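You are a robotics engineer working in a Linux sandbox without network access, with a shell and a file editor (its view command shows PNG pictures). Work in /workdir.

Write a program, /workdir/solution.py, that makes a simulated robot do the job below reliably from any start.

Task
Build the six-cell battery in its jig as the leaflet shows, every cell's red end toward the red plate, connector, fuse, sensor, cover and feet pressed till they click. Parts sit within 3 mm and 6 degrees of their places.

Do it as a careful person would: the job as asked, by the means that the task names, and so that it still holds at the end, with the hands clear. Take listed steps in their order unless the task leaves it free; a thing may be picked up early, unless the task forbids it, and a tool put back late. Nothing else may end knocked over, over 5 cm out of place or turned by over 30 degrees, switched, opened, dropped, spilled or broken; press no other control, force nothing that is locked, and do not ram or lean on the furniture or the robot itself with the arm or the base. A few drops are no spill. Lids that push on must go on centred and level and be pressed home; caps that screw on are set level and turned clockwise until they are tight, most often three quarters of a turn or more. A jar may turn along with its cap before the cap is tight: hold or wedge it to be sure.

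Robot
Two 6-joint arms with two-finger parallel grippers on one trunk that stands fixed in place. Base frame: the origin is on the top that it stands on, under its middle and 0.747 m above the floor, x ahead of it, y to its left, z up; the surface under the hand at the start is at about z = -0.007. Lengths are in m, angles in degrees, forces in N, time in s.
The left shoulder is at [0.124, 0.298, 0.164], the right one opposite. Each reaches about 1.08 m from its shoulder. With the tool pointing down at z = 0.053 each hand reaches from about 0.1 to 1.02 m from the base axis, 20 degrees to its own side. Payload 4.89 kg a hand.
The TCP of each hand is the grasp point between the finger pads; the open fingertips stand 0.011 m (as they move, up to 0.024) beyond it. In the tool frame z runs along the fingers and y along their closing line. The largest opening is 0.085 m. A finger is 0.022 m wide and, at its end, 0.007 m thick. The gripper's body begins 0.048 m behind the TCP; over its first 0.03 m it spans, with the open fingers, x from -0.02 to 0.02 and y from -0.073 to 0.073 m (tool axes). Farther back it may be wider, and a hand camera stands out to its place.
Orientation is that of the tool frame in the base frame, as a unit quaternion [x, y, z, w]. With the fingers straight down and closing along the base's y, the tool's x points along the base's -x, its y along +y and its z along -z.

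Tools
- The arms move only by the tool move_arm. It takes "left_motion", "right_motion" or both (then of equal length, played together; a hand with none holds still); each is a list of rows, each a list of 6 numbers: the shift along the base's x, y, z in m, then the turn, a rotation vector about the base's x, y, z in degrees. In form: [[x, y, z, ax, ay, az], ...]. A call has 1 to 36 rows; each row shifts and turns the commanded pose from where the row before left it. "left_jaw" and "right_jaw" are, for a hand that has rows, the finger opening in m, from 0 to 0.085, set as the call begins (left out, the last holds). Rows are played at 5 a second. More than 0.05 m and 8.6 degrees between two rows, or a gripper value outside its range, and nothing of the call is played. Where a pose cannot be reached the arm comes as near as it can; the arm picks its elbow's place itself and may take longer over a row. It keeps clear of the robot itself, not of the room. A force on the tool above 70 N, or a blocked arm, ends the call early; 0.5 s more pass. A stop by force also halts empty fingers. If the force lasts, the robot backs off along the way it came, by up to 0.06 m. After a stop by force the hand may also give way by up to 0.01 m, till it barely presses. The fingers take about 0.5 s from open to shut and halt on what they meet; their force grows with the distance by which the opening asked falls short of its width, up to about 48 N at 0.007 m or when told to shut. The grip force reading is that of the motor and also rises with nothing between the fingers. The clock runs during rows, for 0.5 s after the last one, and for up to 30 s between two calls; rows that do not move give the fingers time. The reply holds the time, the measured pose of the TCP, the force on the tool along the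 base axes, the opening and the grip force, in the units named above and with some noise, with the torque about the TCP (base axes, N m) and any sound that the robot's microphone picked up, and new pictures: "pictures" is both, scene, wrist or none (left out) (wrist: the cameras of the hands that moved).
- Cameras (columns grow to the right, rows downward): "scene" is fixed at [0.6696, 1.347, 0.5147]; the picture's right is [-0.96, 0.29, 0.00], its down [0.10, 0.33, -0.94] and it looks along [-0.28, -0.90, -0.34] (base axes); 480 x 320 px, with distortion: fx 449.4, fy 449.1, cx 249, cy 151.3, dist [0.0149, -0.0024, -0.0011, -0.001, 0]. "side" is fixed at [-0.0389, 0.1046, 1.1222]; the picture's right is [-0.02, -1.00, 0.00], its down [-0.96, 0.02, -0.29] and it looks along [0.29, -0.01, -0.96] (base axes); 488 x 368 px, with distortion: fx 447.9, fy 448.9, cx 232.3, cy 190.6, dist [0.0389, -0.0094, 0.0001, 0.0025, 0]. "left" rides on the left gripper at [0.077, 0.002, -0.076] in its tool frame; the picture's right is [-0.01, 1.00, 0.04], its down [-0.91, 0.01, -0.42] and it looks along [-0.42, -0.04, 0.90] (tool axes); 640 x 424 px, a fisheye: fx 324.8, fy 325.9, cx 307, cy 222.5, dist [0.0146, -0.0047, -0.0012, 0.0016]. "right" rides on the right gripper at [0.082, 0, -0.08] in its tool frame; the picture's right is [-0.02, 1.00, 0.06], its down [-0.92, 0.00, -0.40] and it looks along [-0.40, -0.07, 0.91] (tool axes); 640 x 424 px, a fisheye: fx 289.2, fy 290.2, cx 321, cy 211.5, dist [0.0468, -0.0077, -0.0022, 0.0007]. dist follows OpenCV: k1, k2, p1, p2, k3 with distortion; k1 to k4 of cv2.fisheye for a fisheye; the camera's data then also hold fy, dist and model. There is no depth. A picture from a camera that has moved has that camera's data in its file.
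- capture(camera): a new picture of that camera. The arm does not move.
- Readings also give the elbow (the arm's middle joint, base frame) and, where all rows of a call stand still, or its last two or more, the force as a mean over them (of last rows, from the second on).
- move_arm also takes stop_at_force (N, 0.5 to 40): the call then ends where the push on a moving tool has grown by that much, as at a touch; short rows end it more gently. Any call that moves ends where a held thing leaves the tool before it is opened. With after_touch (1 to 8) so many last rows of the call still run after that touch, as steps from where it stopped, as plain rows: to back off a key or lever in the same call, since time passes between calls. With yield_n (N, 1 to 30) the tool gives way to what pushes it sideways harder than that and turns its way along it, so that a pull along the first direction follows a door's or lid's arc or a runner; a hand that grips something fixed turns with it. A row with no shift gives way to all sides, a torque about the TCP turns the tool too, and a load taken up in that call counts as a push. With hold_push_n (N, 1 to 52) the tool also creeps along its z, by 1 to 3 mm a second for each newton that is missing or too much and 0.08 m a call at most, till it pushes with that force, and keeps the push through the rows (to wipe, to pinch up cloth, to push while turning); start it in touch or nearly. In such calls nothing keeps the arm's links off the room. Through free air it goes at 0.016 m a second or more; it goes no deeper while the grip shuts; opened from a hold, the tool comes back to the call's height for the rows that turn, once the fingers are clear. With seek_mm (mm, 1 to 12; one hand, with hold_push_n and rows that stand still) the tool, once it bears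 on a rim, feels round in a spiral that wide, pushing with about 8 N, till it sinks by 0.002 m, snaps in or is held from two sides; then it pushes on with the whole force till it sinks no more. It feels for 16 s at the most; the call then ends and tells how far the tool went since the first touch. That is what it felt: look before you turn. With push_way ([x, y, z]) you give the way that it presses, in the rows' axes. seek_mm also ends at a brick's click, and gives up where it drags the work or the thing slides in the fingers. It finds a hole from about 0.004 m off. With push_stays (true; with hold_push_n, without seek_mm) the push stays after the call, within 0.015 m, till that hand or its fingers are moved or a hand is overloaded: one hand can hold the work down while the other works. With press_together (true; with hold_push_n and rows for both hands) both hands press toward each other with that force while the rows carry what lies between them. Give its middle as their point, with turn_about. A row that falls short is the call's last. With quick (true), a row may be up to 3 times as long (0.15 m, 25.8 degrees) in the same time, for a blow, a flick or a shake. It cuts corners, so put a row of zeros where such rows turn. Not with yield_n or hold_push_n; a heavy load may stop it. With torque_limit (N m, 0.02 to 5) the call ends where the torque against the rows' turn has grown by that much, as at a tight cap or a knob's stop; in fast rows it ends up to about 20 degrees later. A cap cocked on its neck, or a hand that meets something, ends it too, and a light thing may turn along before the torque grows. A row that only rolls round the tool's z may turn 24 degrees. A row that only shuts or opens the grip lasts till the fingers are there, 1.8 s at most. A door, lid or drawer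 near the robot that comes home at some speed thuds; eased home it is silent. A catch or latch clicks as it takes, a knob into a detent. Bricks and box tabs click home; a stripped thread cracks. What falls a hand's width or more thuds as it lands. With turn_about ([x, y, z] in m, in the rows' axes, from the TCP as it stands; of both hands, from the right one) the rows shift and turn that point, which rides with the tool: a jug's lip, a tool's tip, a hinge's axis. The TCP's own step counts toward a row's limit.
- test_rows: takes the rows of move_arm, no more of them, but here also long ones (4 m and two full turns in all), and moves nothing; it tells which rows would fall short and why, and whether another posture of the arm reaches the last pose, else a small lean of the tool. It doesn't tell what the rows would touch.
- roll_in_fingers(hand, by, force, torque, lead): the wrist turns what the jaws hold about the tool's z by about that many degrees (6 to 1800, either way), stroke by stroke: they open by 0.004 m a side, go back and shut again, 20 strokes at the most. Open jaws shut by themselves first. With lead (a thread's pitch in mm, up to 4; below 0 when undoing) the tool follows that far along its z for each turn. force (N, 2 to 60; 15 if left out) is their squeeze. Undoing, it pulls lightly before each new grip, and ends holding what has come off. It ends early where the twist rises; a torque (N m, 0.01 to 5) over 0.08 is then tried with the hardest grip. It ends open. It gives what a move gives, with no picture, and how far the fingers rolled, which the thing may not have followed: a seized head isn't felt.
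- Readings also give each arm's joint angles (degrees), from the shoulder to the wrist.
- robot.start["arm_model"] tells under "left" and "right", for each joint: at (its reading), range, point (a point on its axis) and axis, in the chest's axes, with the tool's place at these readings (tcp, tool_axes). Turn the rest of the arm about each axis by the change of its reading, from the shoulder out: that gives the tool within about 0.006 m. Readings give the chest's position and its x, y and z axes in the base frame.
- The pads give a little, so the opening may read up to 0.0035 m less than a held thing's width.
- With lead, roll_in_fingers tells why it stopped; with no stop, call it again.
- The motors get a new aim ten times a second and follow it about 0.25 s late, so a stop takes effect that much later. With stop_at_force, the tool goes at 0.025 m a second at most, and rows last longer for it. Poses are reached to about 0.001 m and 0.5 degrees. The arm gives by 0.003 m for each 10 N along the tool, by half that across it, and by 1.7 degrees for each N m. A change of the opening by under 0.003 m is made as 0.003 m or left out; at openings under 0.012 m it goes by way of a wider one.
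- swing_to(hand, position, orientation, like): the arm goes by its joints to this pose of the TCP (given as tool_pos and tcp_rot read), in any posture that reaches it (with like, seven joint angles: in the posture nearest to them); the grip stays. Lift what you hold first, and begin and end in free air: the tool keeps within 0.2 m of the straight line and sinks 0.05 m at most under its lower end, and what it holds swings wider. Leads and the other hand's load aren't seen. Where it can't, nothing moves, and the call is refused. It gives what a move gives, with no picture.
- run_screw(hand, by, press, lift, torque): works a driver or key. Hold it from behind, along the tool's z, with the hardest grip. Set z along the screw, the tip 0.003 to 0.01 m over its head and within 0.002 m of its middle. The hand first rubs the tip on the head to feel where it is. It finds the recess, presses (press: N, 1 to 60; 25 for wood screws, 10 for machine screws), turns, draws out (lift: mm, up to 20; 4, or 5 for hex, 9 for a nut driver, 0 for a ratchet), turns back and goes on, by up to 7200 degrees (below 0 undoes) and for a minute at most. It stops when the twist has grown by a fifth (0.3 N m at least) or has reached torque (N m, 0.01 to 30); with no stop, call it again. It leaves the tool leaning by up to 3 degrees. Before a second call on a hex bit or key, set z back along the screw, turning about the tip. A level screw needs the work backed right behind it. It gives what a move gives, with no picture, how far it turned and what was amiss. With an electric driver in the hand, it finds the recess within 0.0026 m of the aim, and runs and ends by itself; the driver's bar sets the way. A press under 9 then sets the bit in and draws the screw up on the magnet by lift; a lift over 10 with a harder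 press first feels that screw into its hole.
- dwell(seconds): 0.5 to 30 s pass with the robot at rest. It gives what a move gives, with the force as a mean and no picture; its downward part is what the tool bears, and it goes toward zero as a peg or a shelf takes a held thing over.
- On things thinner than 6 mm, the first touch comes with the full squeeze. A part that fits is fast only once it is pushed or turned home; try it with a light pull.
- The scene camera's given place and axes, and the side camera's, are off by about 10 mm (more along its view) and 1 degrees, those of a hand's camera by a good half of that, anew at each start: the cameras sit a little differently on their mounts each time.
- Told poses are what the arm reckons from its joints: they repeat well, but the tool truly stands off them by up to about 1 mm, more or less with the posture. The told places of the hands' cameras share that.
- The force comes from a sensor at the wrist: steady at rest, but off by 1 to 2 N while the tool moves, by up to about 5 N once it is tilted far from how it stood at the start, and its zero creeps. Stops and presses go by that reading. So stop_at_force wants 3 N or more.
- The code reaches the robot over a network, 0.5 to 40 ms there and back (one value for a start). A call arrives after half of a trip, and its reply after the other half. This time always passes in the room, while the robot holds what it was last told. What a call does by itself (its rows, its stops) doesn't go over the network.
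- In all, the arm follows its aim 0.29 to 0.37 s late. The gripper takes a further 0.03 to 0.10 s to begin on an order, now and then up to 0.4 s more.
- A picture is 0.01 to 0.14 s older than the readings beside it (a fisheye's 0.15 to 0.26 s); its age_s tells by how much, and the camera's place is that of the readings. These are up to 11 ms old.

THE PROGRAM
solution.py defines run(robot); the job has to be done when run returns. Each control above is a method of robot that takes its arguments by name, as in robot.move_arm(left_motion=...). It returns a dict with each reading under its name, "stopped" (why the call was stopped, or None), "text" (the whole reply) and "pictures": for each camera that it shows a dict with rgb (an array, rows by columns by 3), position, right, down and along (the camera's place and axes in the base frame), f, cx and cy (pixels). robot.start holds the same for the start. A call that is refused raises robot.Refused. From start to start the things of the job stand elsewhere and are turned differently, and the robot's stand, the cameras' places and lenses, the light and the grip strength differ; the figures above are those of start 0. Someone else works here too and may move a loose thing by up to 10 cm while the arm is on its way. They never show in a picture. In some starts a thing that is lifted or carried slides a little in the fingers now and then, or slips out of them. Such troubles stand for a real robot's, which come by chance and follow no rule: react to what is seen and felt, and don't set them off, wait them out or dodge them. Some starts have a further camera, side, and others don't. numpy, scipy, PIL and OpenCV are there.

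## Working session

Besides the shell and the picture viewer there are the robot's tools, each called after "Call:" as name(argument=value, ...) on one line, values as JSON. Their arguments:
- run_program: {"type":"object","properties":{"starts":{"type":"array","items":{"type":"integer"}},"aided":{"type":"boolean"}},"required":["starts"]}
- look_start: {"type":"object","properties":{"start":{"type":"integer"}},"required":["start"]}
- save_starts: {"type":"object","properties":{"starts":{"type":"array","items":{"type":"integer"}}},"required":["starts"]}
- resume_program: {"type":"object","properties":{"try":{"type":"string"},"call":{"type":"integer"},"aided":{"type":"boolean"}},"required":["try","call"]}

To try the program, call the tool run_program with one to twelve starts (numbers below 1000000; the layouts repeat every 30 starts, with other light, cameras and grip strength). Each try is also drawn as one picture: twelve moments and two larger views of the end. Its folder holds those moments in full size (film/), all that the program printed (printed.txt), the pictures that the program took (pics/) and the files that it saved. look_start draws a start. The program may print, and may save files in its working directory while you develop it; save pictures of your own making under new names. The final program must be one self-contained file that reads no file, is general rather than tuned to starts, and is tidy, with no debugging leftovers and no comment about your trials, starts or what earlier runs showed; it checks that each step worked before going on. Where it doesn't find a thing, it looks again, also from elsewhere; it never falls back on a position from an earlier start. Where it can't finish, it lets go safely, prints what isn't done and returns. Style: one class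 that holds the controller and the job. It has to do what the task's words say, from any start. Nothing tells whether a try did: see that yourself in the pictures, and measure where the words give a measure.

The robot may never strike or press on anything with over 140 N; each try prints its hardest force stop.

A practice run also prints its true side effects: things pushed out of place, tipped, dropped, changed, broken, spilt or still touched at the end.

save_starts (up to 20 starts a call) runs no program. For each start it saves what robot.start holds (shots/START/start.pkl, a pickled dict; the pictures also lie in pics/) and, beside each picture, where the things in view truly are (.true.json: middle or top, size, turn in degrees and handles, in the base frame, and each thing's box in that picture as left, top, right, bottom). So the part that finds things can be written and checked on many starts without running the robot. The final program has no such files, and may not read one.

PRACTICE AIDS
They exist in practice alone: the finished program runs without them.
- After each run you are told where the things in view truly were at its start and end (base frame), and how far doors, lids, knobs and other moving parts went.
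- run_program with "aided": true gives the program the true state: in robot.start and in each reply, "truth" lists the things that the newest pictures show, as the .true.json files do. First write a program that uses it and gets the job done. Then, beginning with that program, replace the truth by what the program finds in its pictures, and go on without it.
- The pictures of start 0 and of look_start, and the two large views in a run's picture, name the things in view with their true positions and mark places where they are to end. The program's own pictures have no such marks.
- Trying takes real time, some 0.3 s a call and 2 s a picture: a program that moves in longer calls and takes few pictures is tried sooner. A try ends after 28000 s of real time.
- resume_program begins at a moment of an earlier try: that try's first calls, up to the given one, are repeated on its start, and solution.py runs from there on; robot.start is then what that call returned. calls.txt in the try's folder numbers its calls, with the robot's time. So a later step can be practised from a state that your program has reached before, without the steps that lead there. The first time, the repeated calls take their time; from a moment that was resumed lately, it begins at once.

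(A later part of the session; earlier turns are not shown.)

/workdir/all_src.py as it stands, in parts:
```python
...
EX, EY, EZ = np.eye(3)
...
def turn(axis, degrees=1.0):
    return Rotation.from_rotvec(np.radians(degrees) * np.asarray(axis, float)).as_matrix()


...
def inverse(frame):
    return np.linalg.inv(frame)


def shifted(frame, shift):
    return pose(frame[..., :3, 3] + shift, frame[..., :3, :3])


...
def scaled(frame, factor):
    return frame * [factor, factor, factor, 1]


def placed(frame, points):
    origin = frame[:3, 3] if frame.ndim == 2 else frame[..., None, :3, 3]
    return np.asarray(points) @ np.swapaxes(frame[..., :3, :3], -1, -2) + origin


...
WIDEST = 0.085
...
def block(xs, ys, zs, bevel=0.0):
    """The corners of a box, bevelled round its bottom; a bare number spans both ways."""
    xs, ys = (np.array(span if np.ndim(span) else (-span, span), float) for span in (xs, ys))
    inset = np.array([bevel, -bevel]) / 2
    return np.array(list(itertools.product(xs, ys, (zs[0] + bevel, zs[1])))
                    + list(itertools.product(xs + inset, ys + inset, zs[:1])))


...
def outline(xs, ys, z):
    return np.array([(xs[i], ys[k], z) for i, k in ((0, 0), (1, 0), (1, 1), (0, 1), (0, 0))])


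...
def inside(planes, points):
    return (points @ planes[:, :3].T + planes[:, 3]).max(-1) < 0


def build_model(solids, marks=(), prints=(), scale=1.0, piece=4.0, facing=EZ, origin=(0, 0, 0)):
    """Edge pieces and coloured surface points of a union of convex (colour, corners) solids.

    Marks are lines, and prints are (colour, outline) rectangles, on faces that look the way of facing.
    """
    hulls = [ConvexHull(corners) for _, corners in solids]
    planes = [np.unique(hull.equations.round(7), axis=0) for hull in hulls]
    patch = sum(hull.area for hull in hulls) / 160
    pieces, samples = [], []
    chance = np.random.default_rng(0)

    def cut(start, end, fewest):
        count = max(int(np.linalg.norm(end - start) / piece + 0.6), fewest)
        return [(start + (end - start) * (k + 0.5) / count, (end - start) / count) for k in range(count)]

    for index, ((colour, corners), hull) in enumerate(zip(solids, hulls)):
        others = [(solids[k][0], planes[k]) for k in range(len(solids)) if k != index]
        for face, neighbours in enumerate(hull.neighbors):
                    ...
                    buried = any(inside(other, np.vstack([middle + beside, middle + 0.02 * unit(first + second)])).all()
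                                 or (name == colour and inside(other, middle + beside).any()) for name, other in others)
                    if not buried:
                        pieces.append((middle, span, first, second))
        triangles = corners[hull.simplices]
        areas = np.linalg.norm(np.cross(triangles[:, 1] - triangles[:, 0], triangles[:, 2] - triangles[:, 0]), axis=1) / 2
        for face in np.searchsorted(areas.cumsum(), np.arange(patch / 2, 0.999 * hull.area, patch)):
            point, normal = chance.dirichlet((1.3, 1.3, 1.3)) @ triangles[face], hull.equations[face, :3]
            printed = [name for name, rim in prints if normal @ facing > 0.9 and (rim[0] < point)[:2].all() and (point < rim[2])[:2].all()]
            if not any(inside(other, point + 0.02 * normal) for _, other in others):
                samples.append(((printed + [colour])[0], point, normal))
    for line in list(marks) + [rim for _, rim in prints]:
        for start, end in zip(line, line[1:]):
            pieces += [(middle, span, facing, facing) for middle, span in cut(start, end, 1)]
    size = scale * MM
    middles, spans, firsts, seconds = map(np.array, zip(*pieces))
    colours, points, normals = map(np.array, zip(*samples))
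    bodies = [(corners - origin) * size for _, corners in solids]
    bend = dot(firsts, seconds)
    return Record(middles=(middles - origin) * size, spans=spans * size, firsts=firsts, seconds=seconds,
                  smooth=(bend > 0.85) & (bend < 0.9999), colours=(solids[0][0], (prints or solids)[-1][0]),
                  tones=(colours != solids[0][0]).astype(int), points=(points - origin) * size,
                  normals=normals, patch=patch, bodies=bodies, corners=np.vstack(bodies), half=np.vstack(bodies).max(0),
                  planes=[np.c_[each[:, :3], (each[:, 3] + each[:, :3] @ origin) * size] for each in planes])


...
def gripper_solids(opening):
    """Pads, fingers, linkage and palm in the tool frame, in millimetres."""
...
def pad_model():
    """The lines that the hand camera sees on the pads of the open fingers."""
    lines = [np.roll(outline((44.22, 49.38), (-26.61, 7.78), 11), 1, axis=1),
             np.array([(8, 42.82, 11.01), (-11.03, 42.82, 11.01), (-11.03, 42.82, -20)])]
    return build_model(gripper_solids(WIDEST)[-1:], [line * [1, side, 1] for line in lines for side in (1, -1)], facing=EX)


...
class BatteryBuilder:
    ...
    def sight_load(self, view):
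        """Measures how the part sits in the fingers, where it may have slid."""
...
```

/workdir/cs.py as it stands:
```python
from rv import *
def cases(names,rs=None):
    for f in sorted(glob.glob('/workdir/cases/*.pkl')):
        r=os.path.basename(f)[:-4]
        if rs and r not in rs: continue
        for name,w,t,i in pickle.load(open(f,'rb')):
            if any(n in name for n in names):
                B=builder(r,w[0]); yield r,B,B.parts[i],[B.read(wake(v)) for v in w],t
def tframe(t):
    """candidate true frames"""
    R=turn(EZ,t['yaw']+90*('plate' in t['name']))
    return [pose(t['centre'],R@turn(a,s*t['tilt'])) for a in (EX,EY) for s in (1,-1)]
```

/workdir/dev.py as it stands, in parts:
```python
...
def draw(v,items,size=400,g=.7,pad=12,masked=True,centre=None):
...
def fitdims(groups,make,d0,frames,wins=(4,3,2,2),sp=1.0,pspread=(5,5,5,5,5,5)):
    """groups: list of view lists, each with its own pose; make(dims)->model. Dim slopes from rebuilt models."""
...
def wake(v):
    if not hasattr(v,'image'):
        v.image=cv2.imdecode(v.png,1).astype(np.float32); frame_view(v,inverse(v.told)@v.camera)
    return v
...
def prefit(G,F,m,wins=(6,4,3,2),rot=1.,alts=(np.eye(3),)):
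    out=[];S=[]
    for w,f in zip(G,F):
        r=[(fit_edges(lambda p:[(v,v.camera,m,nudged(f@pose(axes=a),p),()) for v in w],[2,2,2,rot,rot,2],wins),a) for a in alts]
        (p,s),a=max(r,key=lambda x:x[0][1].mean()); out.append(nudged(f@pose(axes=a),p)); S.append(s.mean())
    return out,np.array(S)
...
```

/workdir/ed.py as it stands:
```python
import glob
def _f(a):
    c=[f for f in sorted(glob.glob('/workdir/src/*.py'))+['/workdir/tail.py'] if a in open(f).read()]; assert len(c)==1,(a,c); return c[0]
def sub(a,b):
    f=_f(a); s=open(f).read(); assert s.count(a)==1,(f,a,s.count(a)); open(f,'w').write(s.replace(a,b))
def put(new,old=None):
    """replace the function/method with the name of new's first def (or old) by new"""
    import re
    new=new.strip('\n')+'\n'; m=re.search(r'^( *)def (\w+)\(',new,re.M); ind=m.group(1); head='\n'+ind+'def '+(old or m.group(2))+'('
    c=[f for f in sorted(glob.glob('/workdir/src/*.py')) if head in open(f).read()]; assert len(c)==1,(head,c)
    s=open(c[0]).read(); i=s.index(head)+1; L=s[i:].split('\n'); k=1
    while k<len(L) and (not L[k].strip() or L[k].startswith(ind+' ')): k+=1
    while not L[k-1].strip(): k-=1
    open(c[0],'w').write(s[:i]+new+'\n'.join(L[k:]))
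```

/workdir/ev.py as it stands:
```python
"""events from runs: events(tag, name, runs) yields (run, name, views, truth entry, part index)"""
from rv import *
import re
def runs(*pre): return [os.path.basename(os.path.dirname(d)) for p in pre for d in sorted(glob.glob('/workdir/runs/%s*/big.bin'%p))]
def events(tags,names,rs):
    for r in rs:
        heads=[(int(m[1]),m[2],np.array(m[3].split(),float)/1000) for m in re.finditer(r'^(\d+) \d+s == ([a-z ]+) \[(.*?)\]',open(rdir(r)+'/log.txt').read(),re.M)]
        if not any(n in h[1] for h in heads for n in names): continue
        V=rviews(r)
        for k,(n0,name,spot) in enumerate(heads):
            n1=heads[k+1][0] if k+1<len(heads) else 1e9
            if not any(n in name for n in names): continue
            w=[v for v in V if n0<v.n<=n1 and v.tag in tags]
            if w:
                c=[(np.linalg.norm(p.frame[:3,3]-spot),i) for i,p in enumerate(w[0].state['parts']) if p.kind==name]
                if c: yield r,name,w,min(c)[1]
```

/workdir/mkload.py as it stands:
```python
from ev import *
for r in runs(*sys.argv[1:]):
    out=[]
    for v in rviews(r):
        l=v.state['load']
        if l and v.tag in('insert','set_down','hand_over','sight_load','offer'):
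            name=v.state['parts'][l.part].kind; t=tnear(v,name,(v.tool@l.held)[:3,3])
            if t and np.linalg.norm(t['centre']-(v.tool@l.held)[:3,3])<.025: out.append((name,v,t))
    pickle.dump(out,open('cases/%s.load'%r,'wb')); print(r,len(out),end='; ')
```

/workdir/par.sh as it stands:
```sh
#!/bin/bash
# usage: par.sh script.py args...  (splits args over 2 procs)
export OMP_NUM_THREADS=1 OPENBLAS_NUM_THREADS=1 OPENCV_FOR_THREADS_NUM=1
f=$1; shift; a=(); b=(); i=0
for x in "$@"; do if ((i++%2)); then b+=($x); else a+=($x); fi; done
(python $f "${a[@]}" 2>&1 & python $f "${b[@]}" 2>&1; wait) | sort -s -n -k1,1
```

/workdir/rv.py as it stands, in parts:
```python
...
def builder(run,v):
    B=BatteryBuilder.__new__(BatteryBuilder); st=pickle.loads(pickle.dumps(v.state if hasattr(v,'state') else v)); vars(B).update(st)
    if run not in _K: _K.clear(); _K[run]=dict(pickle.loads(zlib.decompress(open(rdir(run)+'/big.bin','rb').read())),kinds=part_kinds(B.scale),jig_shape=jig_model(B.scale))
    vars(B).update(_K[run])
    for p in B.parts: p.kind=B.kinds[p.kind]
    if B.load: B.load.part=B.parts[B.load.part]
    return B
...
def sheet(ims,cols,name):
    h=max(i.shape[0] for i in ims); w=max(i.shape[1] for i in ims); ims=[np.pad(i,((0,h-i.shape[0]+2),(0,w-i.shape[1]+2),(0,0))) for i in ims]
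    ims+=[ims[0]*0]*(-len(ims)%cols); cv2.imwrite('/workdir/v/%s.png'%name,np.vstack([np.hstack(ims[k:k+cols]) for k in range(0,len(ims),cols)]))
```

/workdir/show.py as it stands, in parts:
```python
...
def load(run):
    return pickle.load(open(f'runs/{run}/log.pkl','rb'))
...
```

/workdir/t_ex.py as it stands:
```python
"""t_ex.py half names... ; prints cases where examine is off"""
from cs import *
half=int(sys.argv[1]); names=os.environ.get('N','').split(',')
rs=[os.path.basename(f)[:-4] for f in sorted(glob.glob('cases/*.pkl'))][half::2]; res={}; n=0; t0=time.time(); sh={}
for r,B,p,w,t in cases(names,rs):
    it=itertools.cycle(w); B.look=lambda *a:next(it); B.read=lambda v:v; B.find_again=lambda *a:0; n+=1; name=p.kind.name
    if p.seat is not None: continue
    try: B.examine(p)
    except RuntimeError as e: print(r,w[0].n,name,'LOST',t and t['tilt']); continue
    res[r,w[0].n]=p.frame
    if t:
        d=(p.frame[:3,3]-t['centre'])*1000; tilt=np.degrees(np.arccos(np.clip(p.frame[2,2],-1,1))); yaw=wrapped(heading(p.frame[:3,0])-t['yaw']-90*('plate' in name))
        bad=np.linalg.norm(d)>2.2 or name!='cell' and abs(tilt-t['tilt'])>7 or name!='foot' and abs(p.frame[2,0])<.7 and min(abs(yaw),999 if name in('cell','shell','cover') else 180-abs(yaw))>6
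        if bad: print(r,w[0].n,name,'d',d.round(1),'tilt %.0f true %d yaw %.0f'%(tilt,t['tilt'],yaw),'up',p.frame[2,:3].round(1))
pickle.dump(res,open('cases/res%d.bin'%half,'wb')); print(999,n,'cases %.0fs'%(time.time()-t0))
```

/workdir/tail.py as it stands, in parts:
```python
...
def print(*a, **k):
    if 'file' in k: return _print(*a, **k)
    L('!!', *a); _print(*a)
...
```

View /workdir/v/x.png

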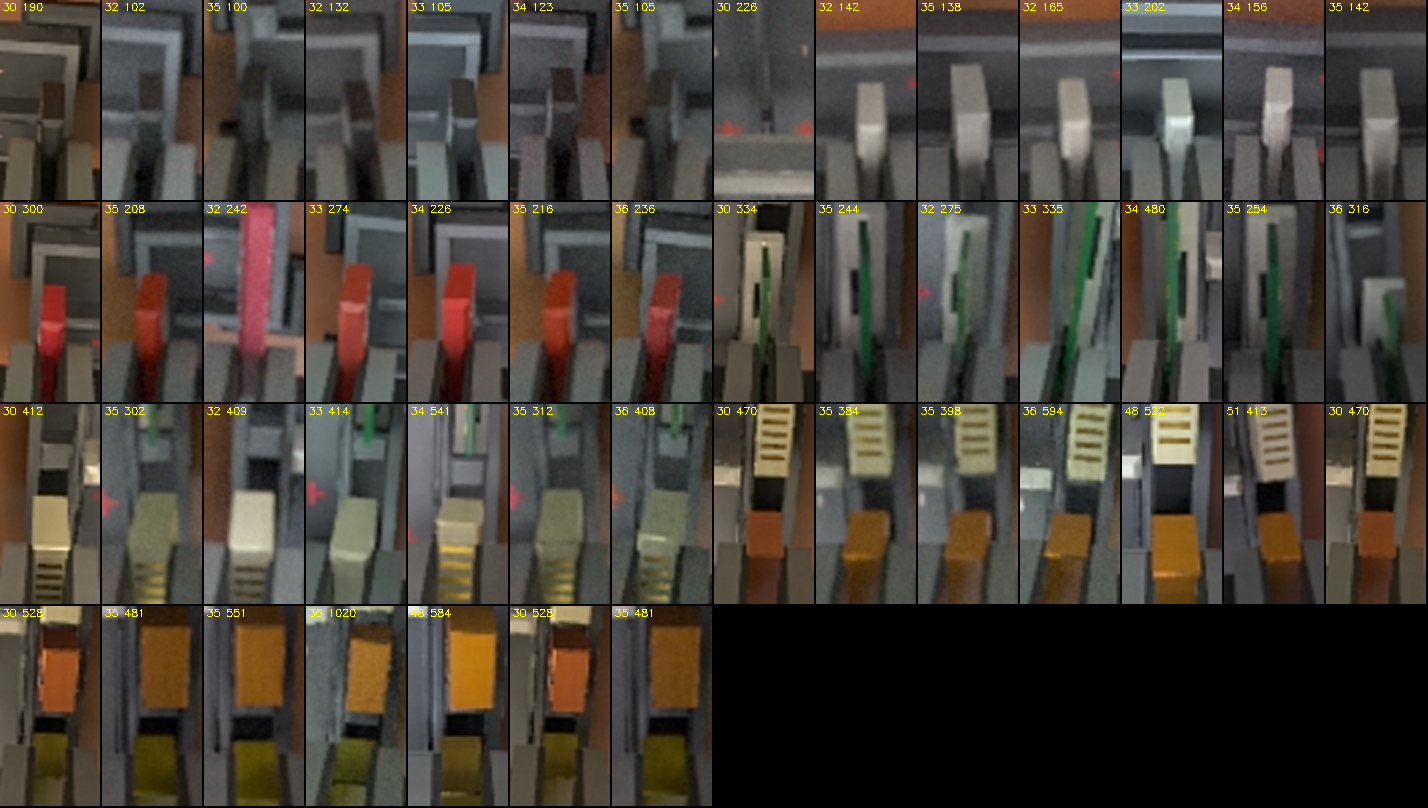

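```bash
cd /workdir
cat > t_load.py <<'E'
from rv import *
half=int(sys.argv[1]); names=os.environ.get('N','').split(','); errs={}; t0=time.time()
for f in sorted(glob.glob('cases/*.load'))[half::2]:
    r=os.path.basename(f)[:-5]
    for name,v,t in pickle.load(open(f,'rb')):
        if not any(n in name for n in names): continue
        B=builder(r,v); wake(v); B.holds=lambda p:True; h0=B.load.held; out=[]
        true=placed(inverse(v.tool),np.array(t['centre']))
        for dx in (0,-.005,.005):
            B.load.held=shifted(h0,(true[0]-h0[0,3]+dx)*EX); B.sight_load(v); out.append((B.load.held[:3,3]-true)*1000)
        out=np.array(out); errs.setdefault(name,[]).append(np.abs(out[:,0]))
        if np.abs(out[:,0]).max()>2: print(r,v.n,v.tag,name,'x err',out[:,0].round(1),'z',out[0,2].round(1),'tilt',t['tilt'])
print(999,'%.0fs'%(time.time()-t0),{n[:5]:'%d/%d'%((np.array(e)>2).sum(),np.size(e)) for n,e in errs.items()})
E
./par.sh t_load.py 0 1
```

```text
013_start32 102 insert minus plate x err [ 0.4 -5.4  0.6] z 0.6 tilt 3
013_start30 334 insert board x err [-2.3 -2.3  2.9] z -1.3 tilt 3
013_start35 138 insert link plate x err [ 0.5 -9.9  0.6] z 0.8 tilt 3
013_start35 244 insert board x err [-2.1 -2.2  5.8] z -0.6 tilt 2
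013_start35 361 set_down fuse x err [-0.  -4.3  0. ] z -0.9 tilt 0
013_start35 384 insert fuse x err [ -0.1 -12.8  -0.3] z -0.6 tilt 1
015_start32 132 insert minus plate x err [-2.  -2.2 -1.8] z 1.0 tilt 3
015_start32 242 insert plus plate x err [ 0.8 -6.9  0.9] z 0.3 tilt 4
015_start32 275 insert board x err [ 0.3 -4.7  5.6] z 0.3 tilt 2
015_start34 123 insert minus plate x err [-2.  -2.1 -0.1] z -0.1 tilt 2
015_start34 226 insert plus plate x err [-0.3 -8.4 -0.2] z 0.4 tilt 1
015_start34 480 insert board x err [ 0.  -0.   4.4] z -0.2 tilt 1
015_start34 541 insert connector x err [ 1.  -6.3  1.1] z 0.1 tilt 1
015_start34 574 set_down connector x err [ 0.3 -7.3  5.7] z -0.5 tilt 6
015_start34 621 insert connector x err [-0.3 -4.9  4.3] z 5.8 tilt 40
015_start34 851 set_down connector x err [ 7.6 -6.8  7.6] z -1.6 tilt 83
015_start34 857 set_down connector x err [-1.9 -5.2  2.4] z -1.7 tilt 2
015_start36 316 insert board x err [-4.6 -4.8 -0.4] z 0.6 tilt 2
015_start36 326 insert board x err [-2.3 -3.1  0.7] z 2.3 tilt 5
015_start36 408 insert connector x err [  8.  -11.5   9.3] z 0.4 tilt 2
015_start36 529 insert connector x err [-0.4 -1.   5. ] z 0.2 tilt 4
015_start48 379 insert board x err [-1.5 -1.5  6. ] z -0.5 tilt 2
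015_start48 460 insert connector x err [-0.  -0.1  8.3] z 0.0 tilt 2
015_start48 559 set_down sensor x err [2.6 2.5 2.7] z -0.2 tilt 1
015_start33 135 set_down link plate x err [ 2.4 -7.7  4.8] z 1.5 tilt 90
015_start33 157 set_down link plate x err [-2.8 -2.9 -2.8] z 5.0 tilt 0
015_start33 235 insert link plate x err [  0.5 -11.1   0.6] z 0.2 tilt 3
015_start33 306 set_down board x err [-1.4 -2.   7.9] z 1.2 tilt 13
015_start33 312 set_down board x err [ 7.1 -1.3  8.1] z 0.9 tilt 2
015_start33 335 insert board x err [ 0.5 -7.1  3.8] z -0.3 tilt 1
015_start35 764 insert cover x err [ 0.3 -4.9  0.4] z 0.1 tilt 0
015_start44 236 insert minus plate x err [ 0.1 -0.   7. ] z -0.1 tilt 3
015_start51 144 insert link plate x err [ 0.2 -1.8  4.3] z 1.4 tilt 1
015_start51 265 insert board x err [0.1 0.  6.4] z 0.8 tilt 1
999 46s {'shell': '0/15', 'minus': '3/15', 'link ': '0/48', 'plus ': '2/12', 'board': '8/18', 'conne': '15/66', 'fuse': '0/60', 'senso': '3/15', 'cell': '0/21'}
999 54s {'shell': '0/21', 'minus': '1/21', 'link ': '9/39', 'plus ': '0/15', 'board': '12/21', 'conne': '0/33', 'fuse': '2/48', 'senso': '0/24', 'cell': '0/54', 'cover': '1/9'}
```

```bash
cd /workdir && cp -r src old/src_015 && python - <<'E'
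from ed import *
sub('''def build_model(solids, marks=(), prints=(), scale=1.0, piece=4.0, facing=EZ, origin=(0, 0, 0)):
    """Edge pieces and coloured surface points of a union of convex (colour, corners) solids.

    Marks are lines, and prints are (colour, outline) rectangles, on faces that look the way of facing.
    """''','''def build_model(solids, marks=(), prints=(), scale=1.0, piece=4.0, faces=(np.eye(3),), origin=(0, 0, 0)):
    """Edge pieces and coloured surface points of a union of convex (colour, corners) solids.

    Marks are lines, and prints are (colour, outline) rectangles, drawn as on a top face
    and then turned onto each of the faces.  Only the first and the last colour are looked for.
    """''')
sub("if normal @ facing > 0.9 and","if normal[2] > 0.9 and")
sub('''            if not any(inside(other, point + 0.02 * normal) for _, other in others):''','''            if colour in palette and not any(inside(other, point + 0.02 * normal) for _, other in others):''')
sub('''    pieces, samples = [], []
    chance''','''    palette = solids[0][0], (prints or solids)[-1][0]
    pieces, samples = [], []
    chance''')
sub('''    for line in list(marks) + [rim for _, rim in prints]:
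        for start, end in zip(line, line[1:]):
            pieces += [(middle, span, facing, facing) for middle, span in cut(start, end, 1)]''','''    for line, face in itertools.product(list(marks) + [rim for _, rim in prints], faces):
        for start, end in zip(line, line[1:]):
            pieces += [(face @ middle, face @ span, face @ EZ, face @ EZ) for middle, span in cut(start, end, 1)]''')
sub("colours=(solids[0][0], (prints or solids)[-1][0]),","colours=palette,")
sub('''    return build_model(gripper_solids(WIDEST)[-1:], [line * [1, side, 1] for line in lines for side in (1, -1)], facing=EX)''',
'''    face = turn(EY, 90)
    return build_model(gripper_solids(WIDEST)[-1:], [(line * [1, side, 1]) @ face for line in lines for side in (1, -1)], faces=[face])''')
E
cat > t2.py <<'E'
from cs import *
G=[];F=[]
FACES=[turn(EX,90),turn(EZ,180)@turn(EX,90)]   # drawing x,y -> part x,z on the -y face
def make(d):
    L,W,Hr,l,t,H, a0,a1,a2,a3,at, b0,b1,b2,b3,bt, p0,p1,pw,pz0,pz1,ps=d
    chips=[block((a0,a1),(a2,a3),(0,at)),block((b0,b1),(b2,b3),(0,bt))]
    return build_model([("grey",block(L,W,(0,Hr),1.6))]+[("black",c@f.T) for c in chips for f in FACES]+[("green",block(l,t,(3.5,H)))],
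      [outline((x+k*ps-pw,x+k*ps+pw),(pz0,pz1),t+.05) for x in (p0,p1) for k in (-1,0,1)],faces=FACES,origin=9*EZ)
d0=[40.1,3.95,4,39.1,.8,18, 8,18.2,7,14,1.8, -32.3,-26.3,8,13,1.8, 28.2,-9.8,1.3,13,17.3,5]; m=make(d0)
for r,B,p,w,t in cases(['board']):
    if t:
        c=[scaled(f,B.scale) for f in tframe(t)]; f,s=prefit([w]*4,c,m,(3,2),2.); G.append(w); F.append(f[s.argmax()])
d,F=fitdims(G,make,d0,F,(3,2,2,1.5)); m=make(d); print(len(G))
sheet([draw(v,[(m,f)],420,.8,4) for w,f in list(zip(G,F))[-7:] for v in w[:2]],4,'x')
E
python t2.py
```

```text
mad 0.3535774313110251 dims [ 40.15   4.1    5.42  38.96   0.81  17.98   7.99  17.96   8.37  15.08   2.18 -32.06 -26.15   9.19  14.04   2.18  28.29  -9.83   1.37  13.83  17.97   5.02]
22
```

View /workdir/v/x.png

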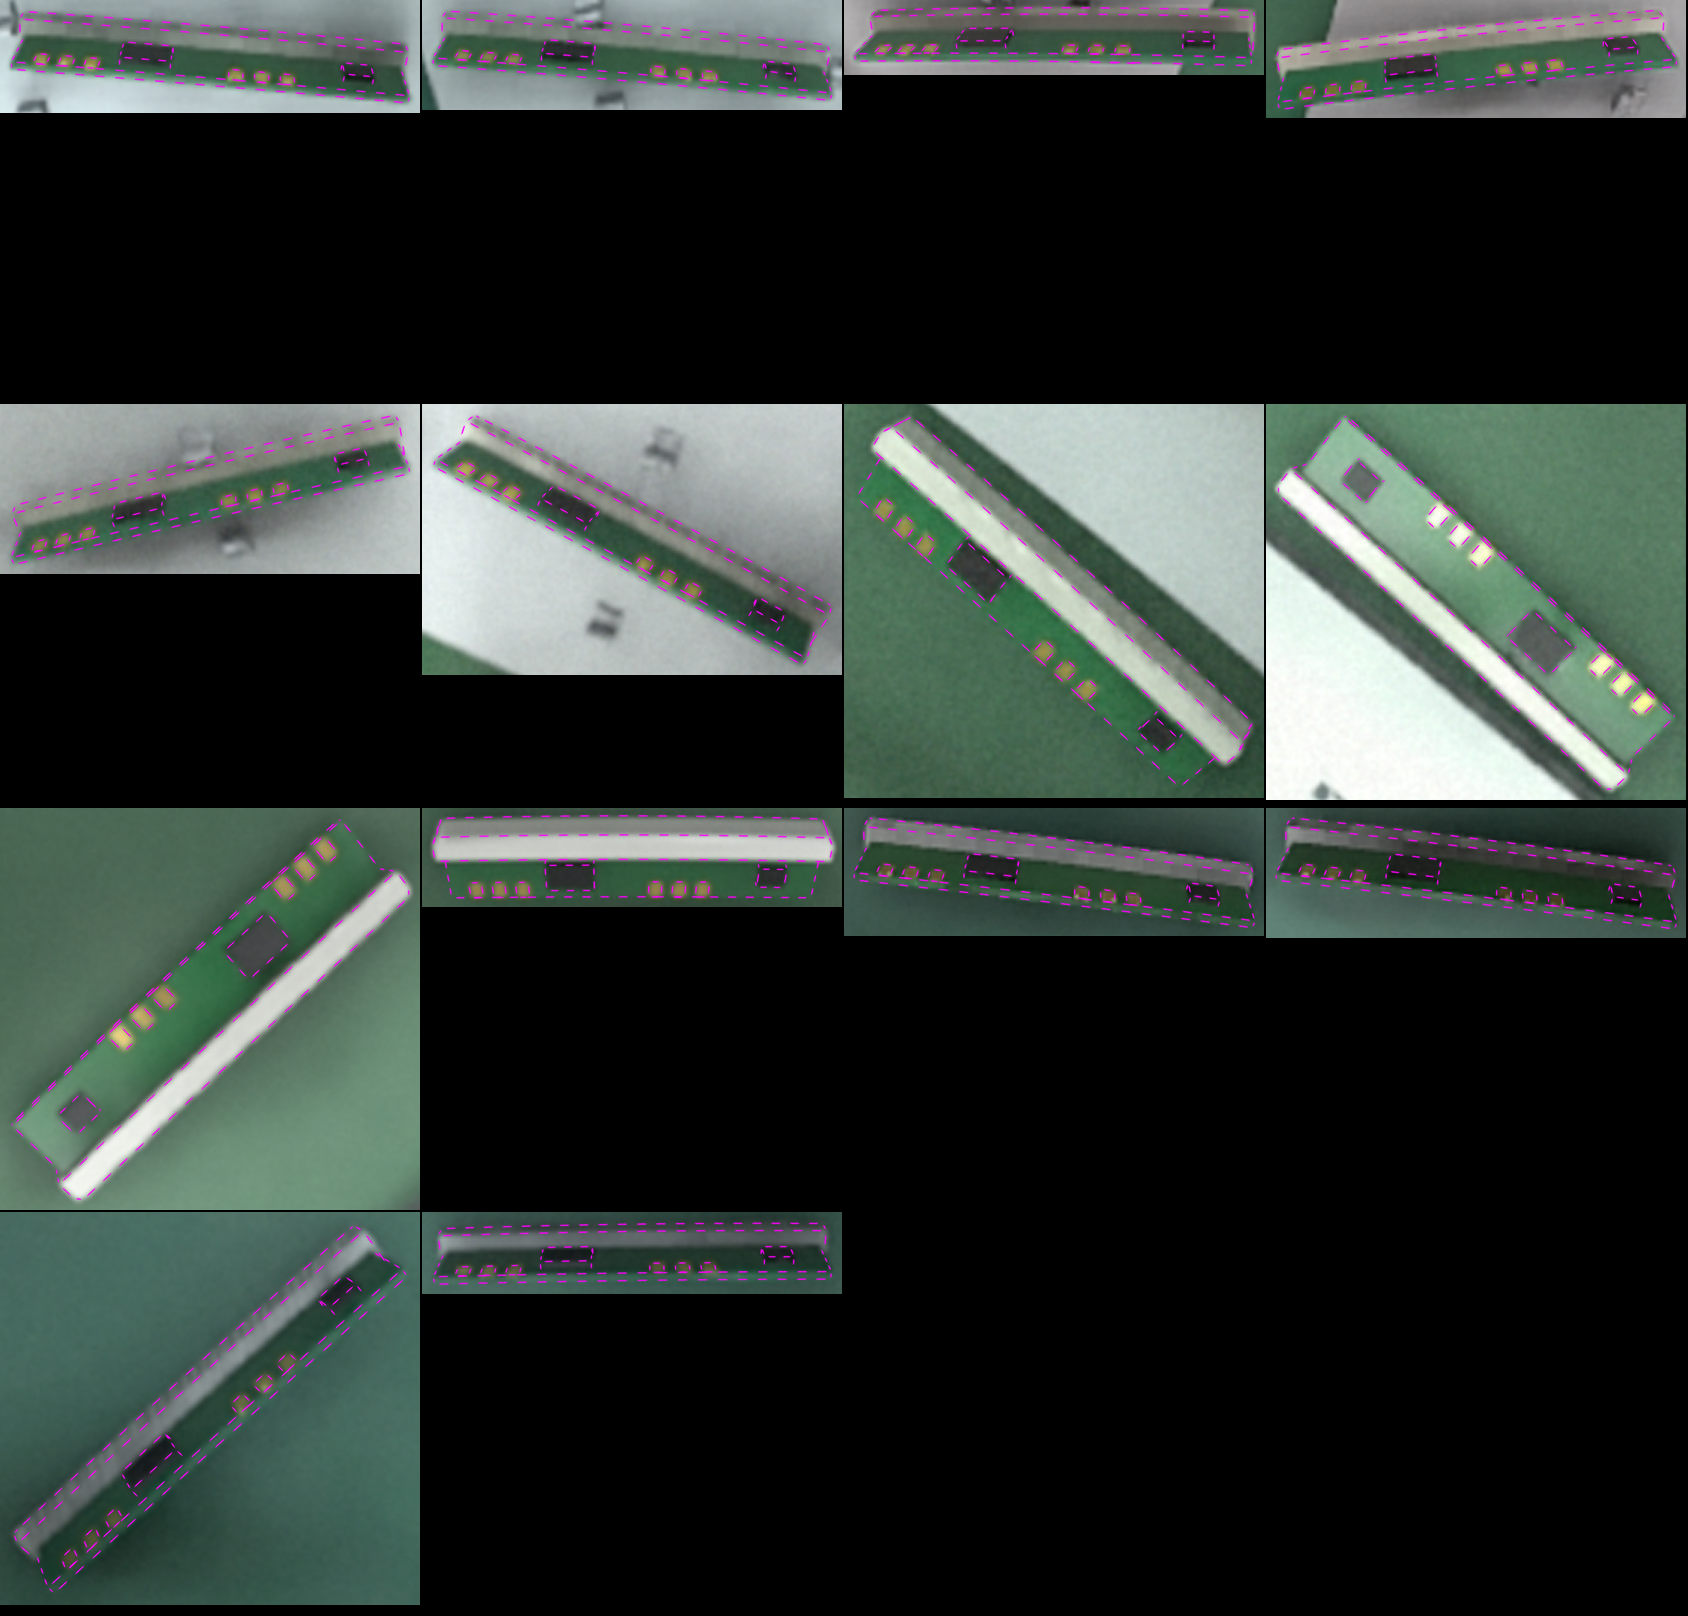

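```bash
cd /workdir && ls && wc -l src/*
```

```text
__pycache__
all_src.py
cal.pkl
cal0.npy
cal2.pkl
cal3.pkl
cases
cs.py
dev.py
ed.py
ev.py
jig0.npy
lg.sh
mk.sh
mkcases.py
mkload.py
mont.py
old
par.sh
pics
probes
rep.sh
runs
rv.py
shell0.npy
shots
show.py
solution.py
src
start0
t1.py
t2.py
t3.py
t_bench.py
t_ex.py
t_find.py
t_load.py
t_plan.py
tail.py
truth.py
v
vw.py
   224 src/a_kin.py
   174 src/b_shape.py
   119 src/c_parts.py
   275 src/d_vis.py
   221 src/e_robot.py
   178 src/f_bench.py
   146 src/g_find.py
   141 src/h_plan.py
   242 src/i_job.py
  1720 total
```

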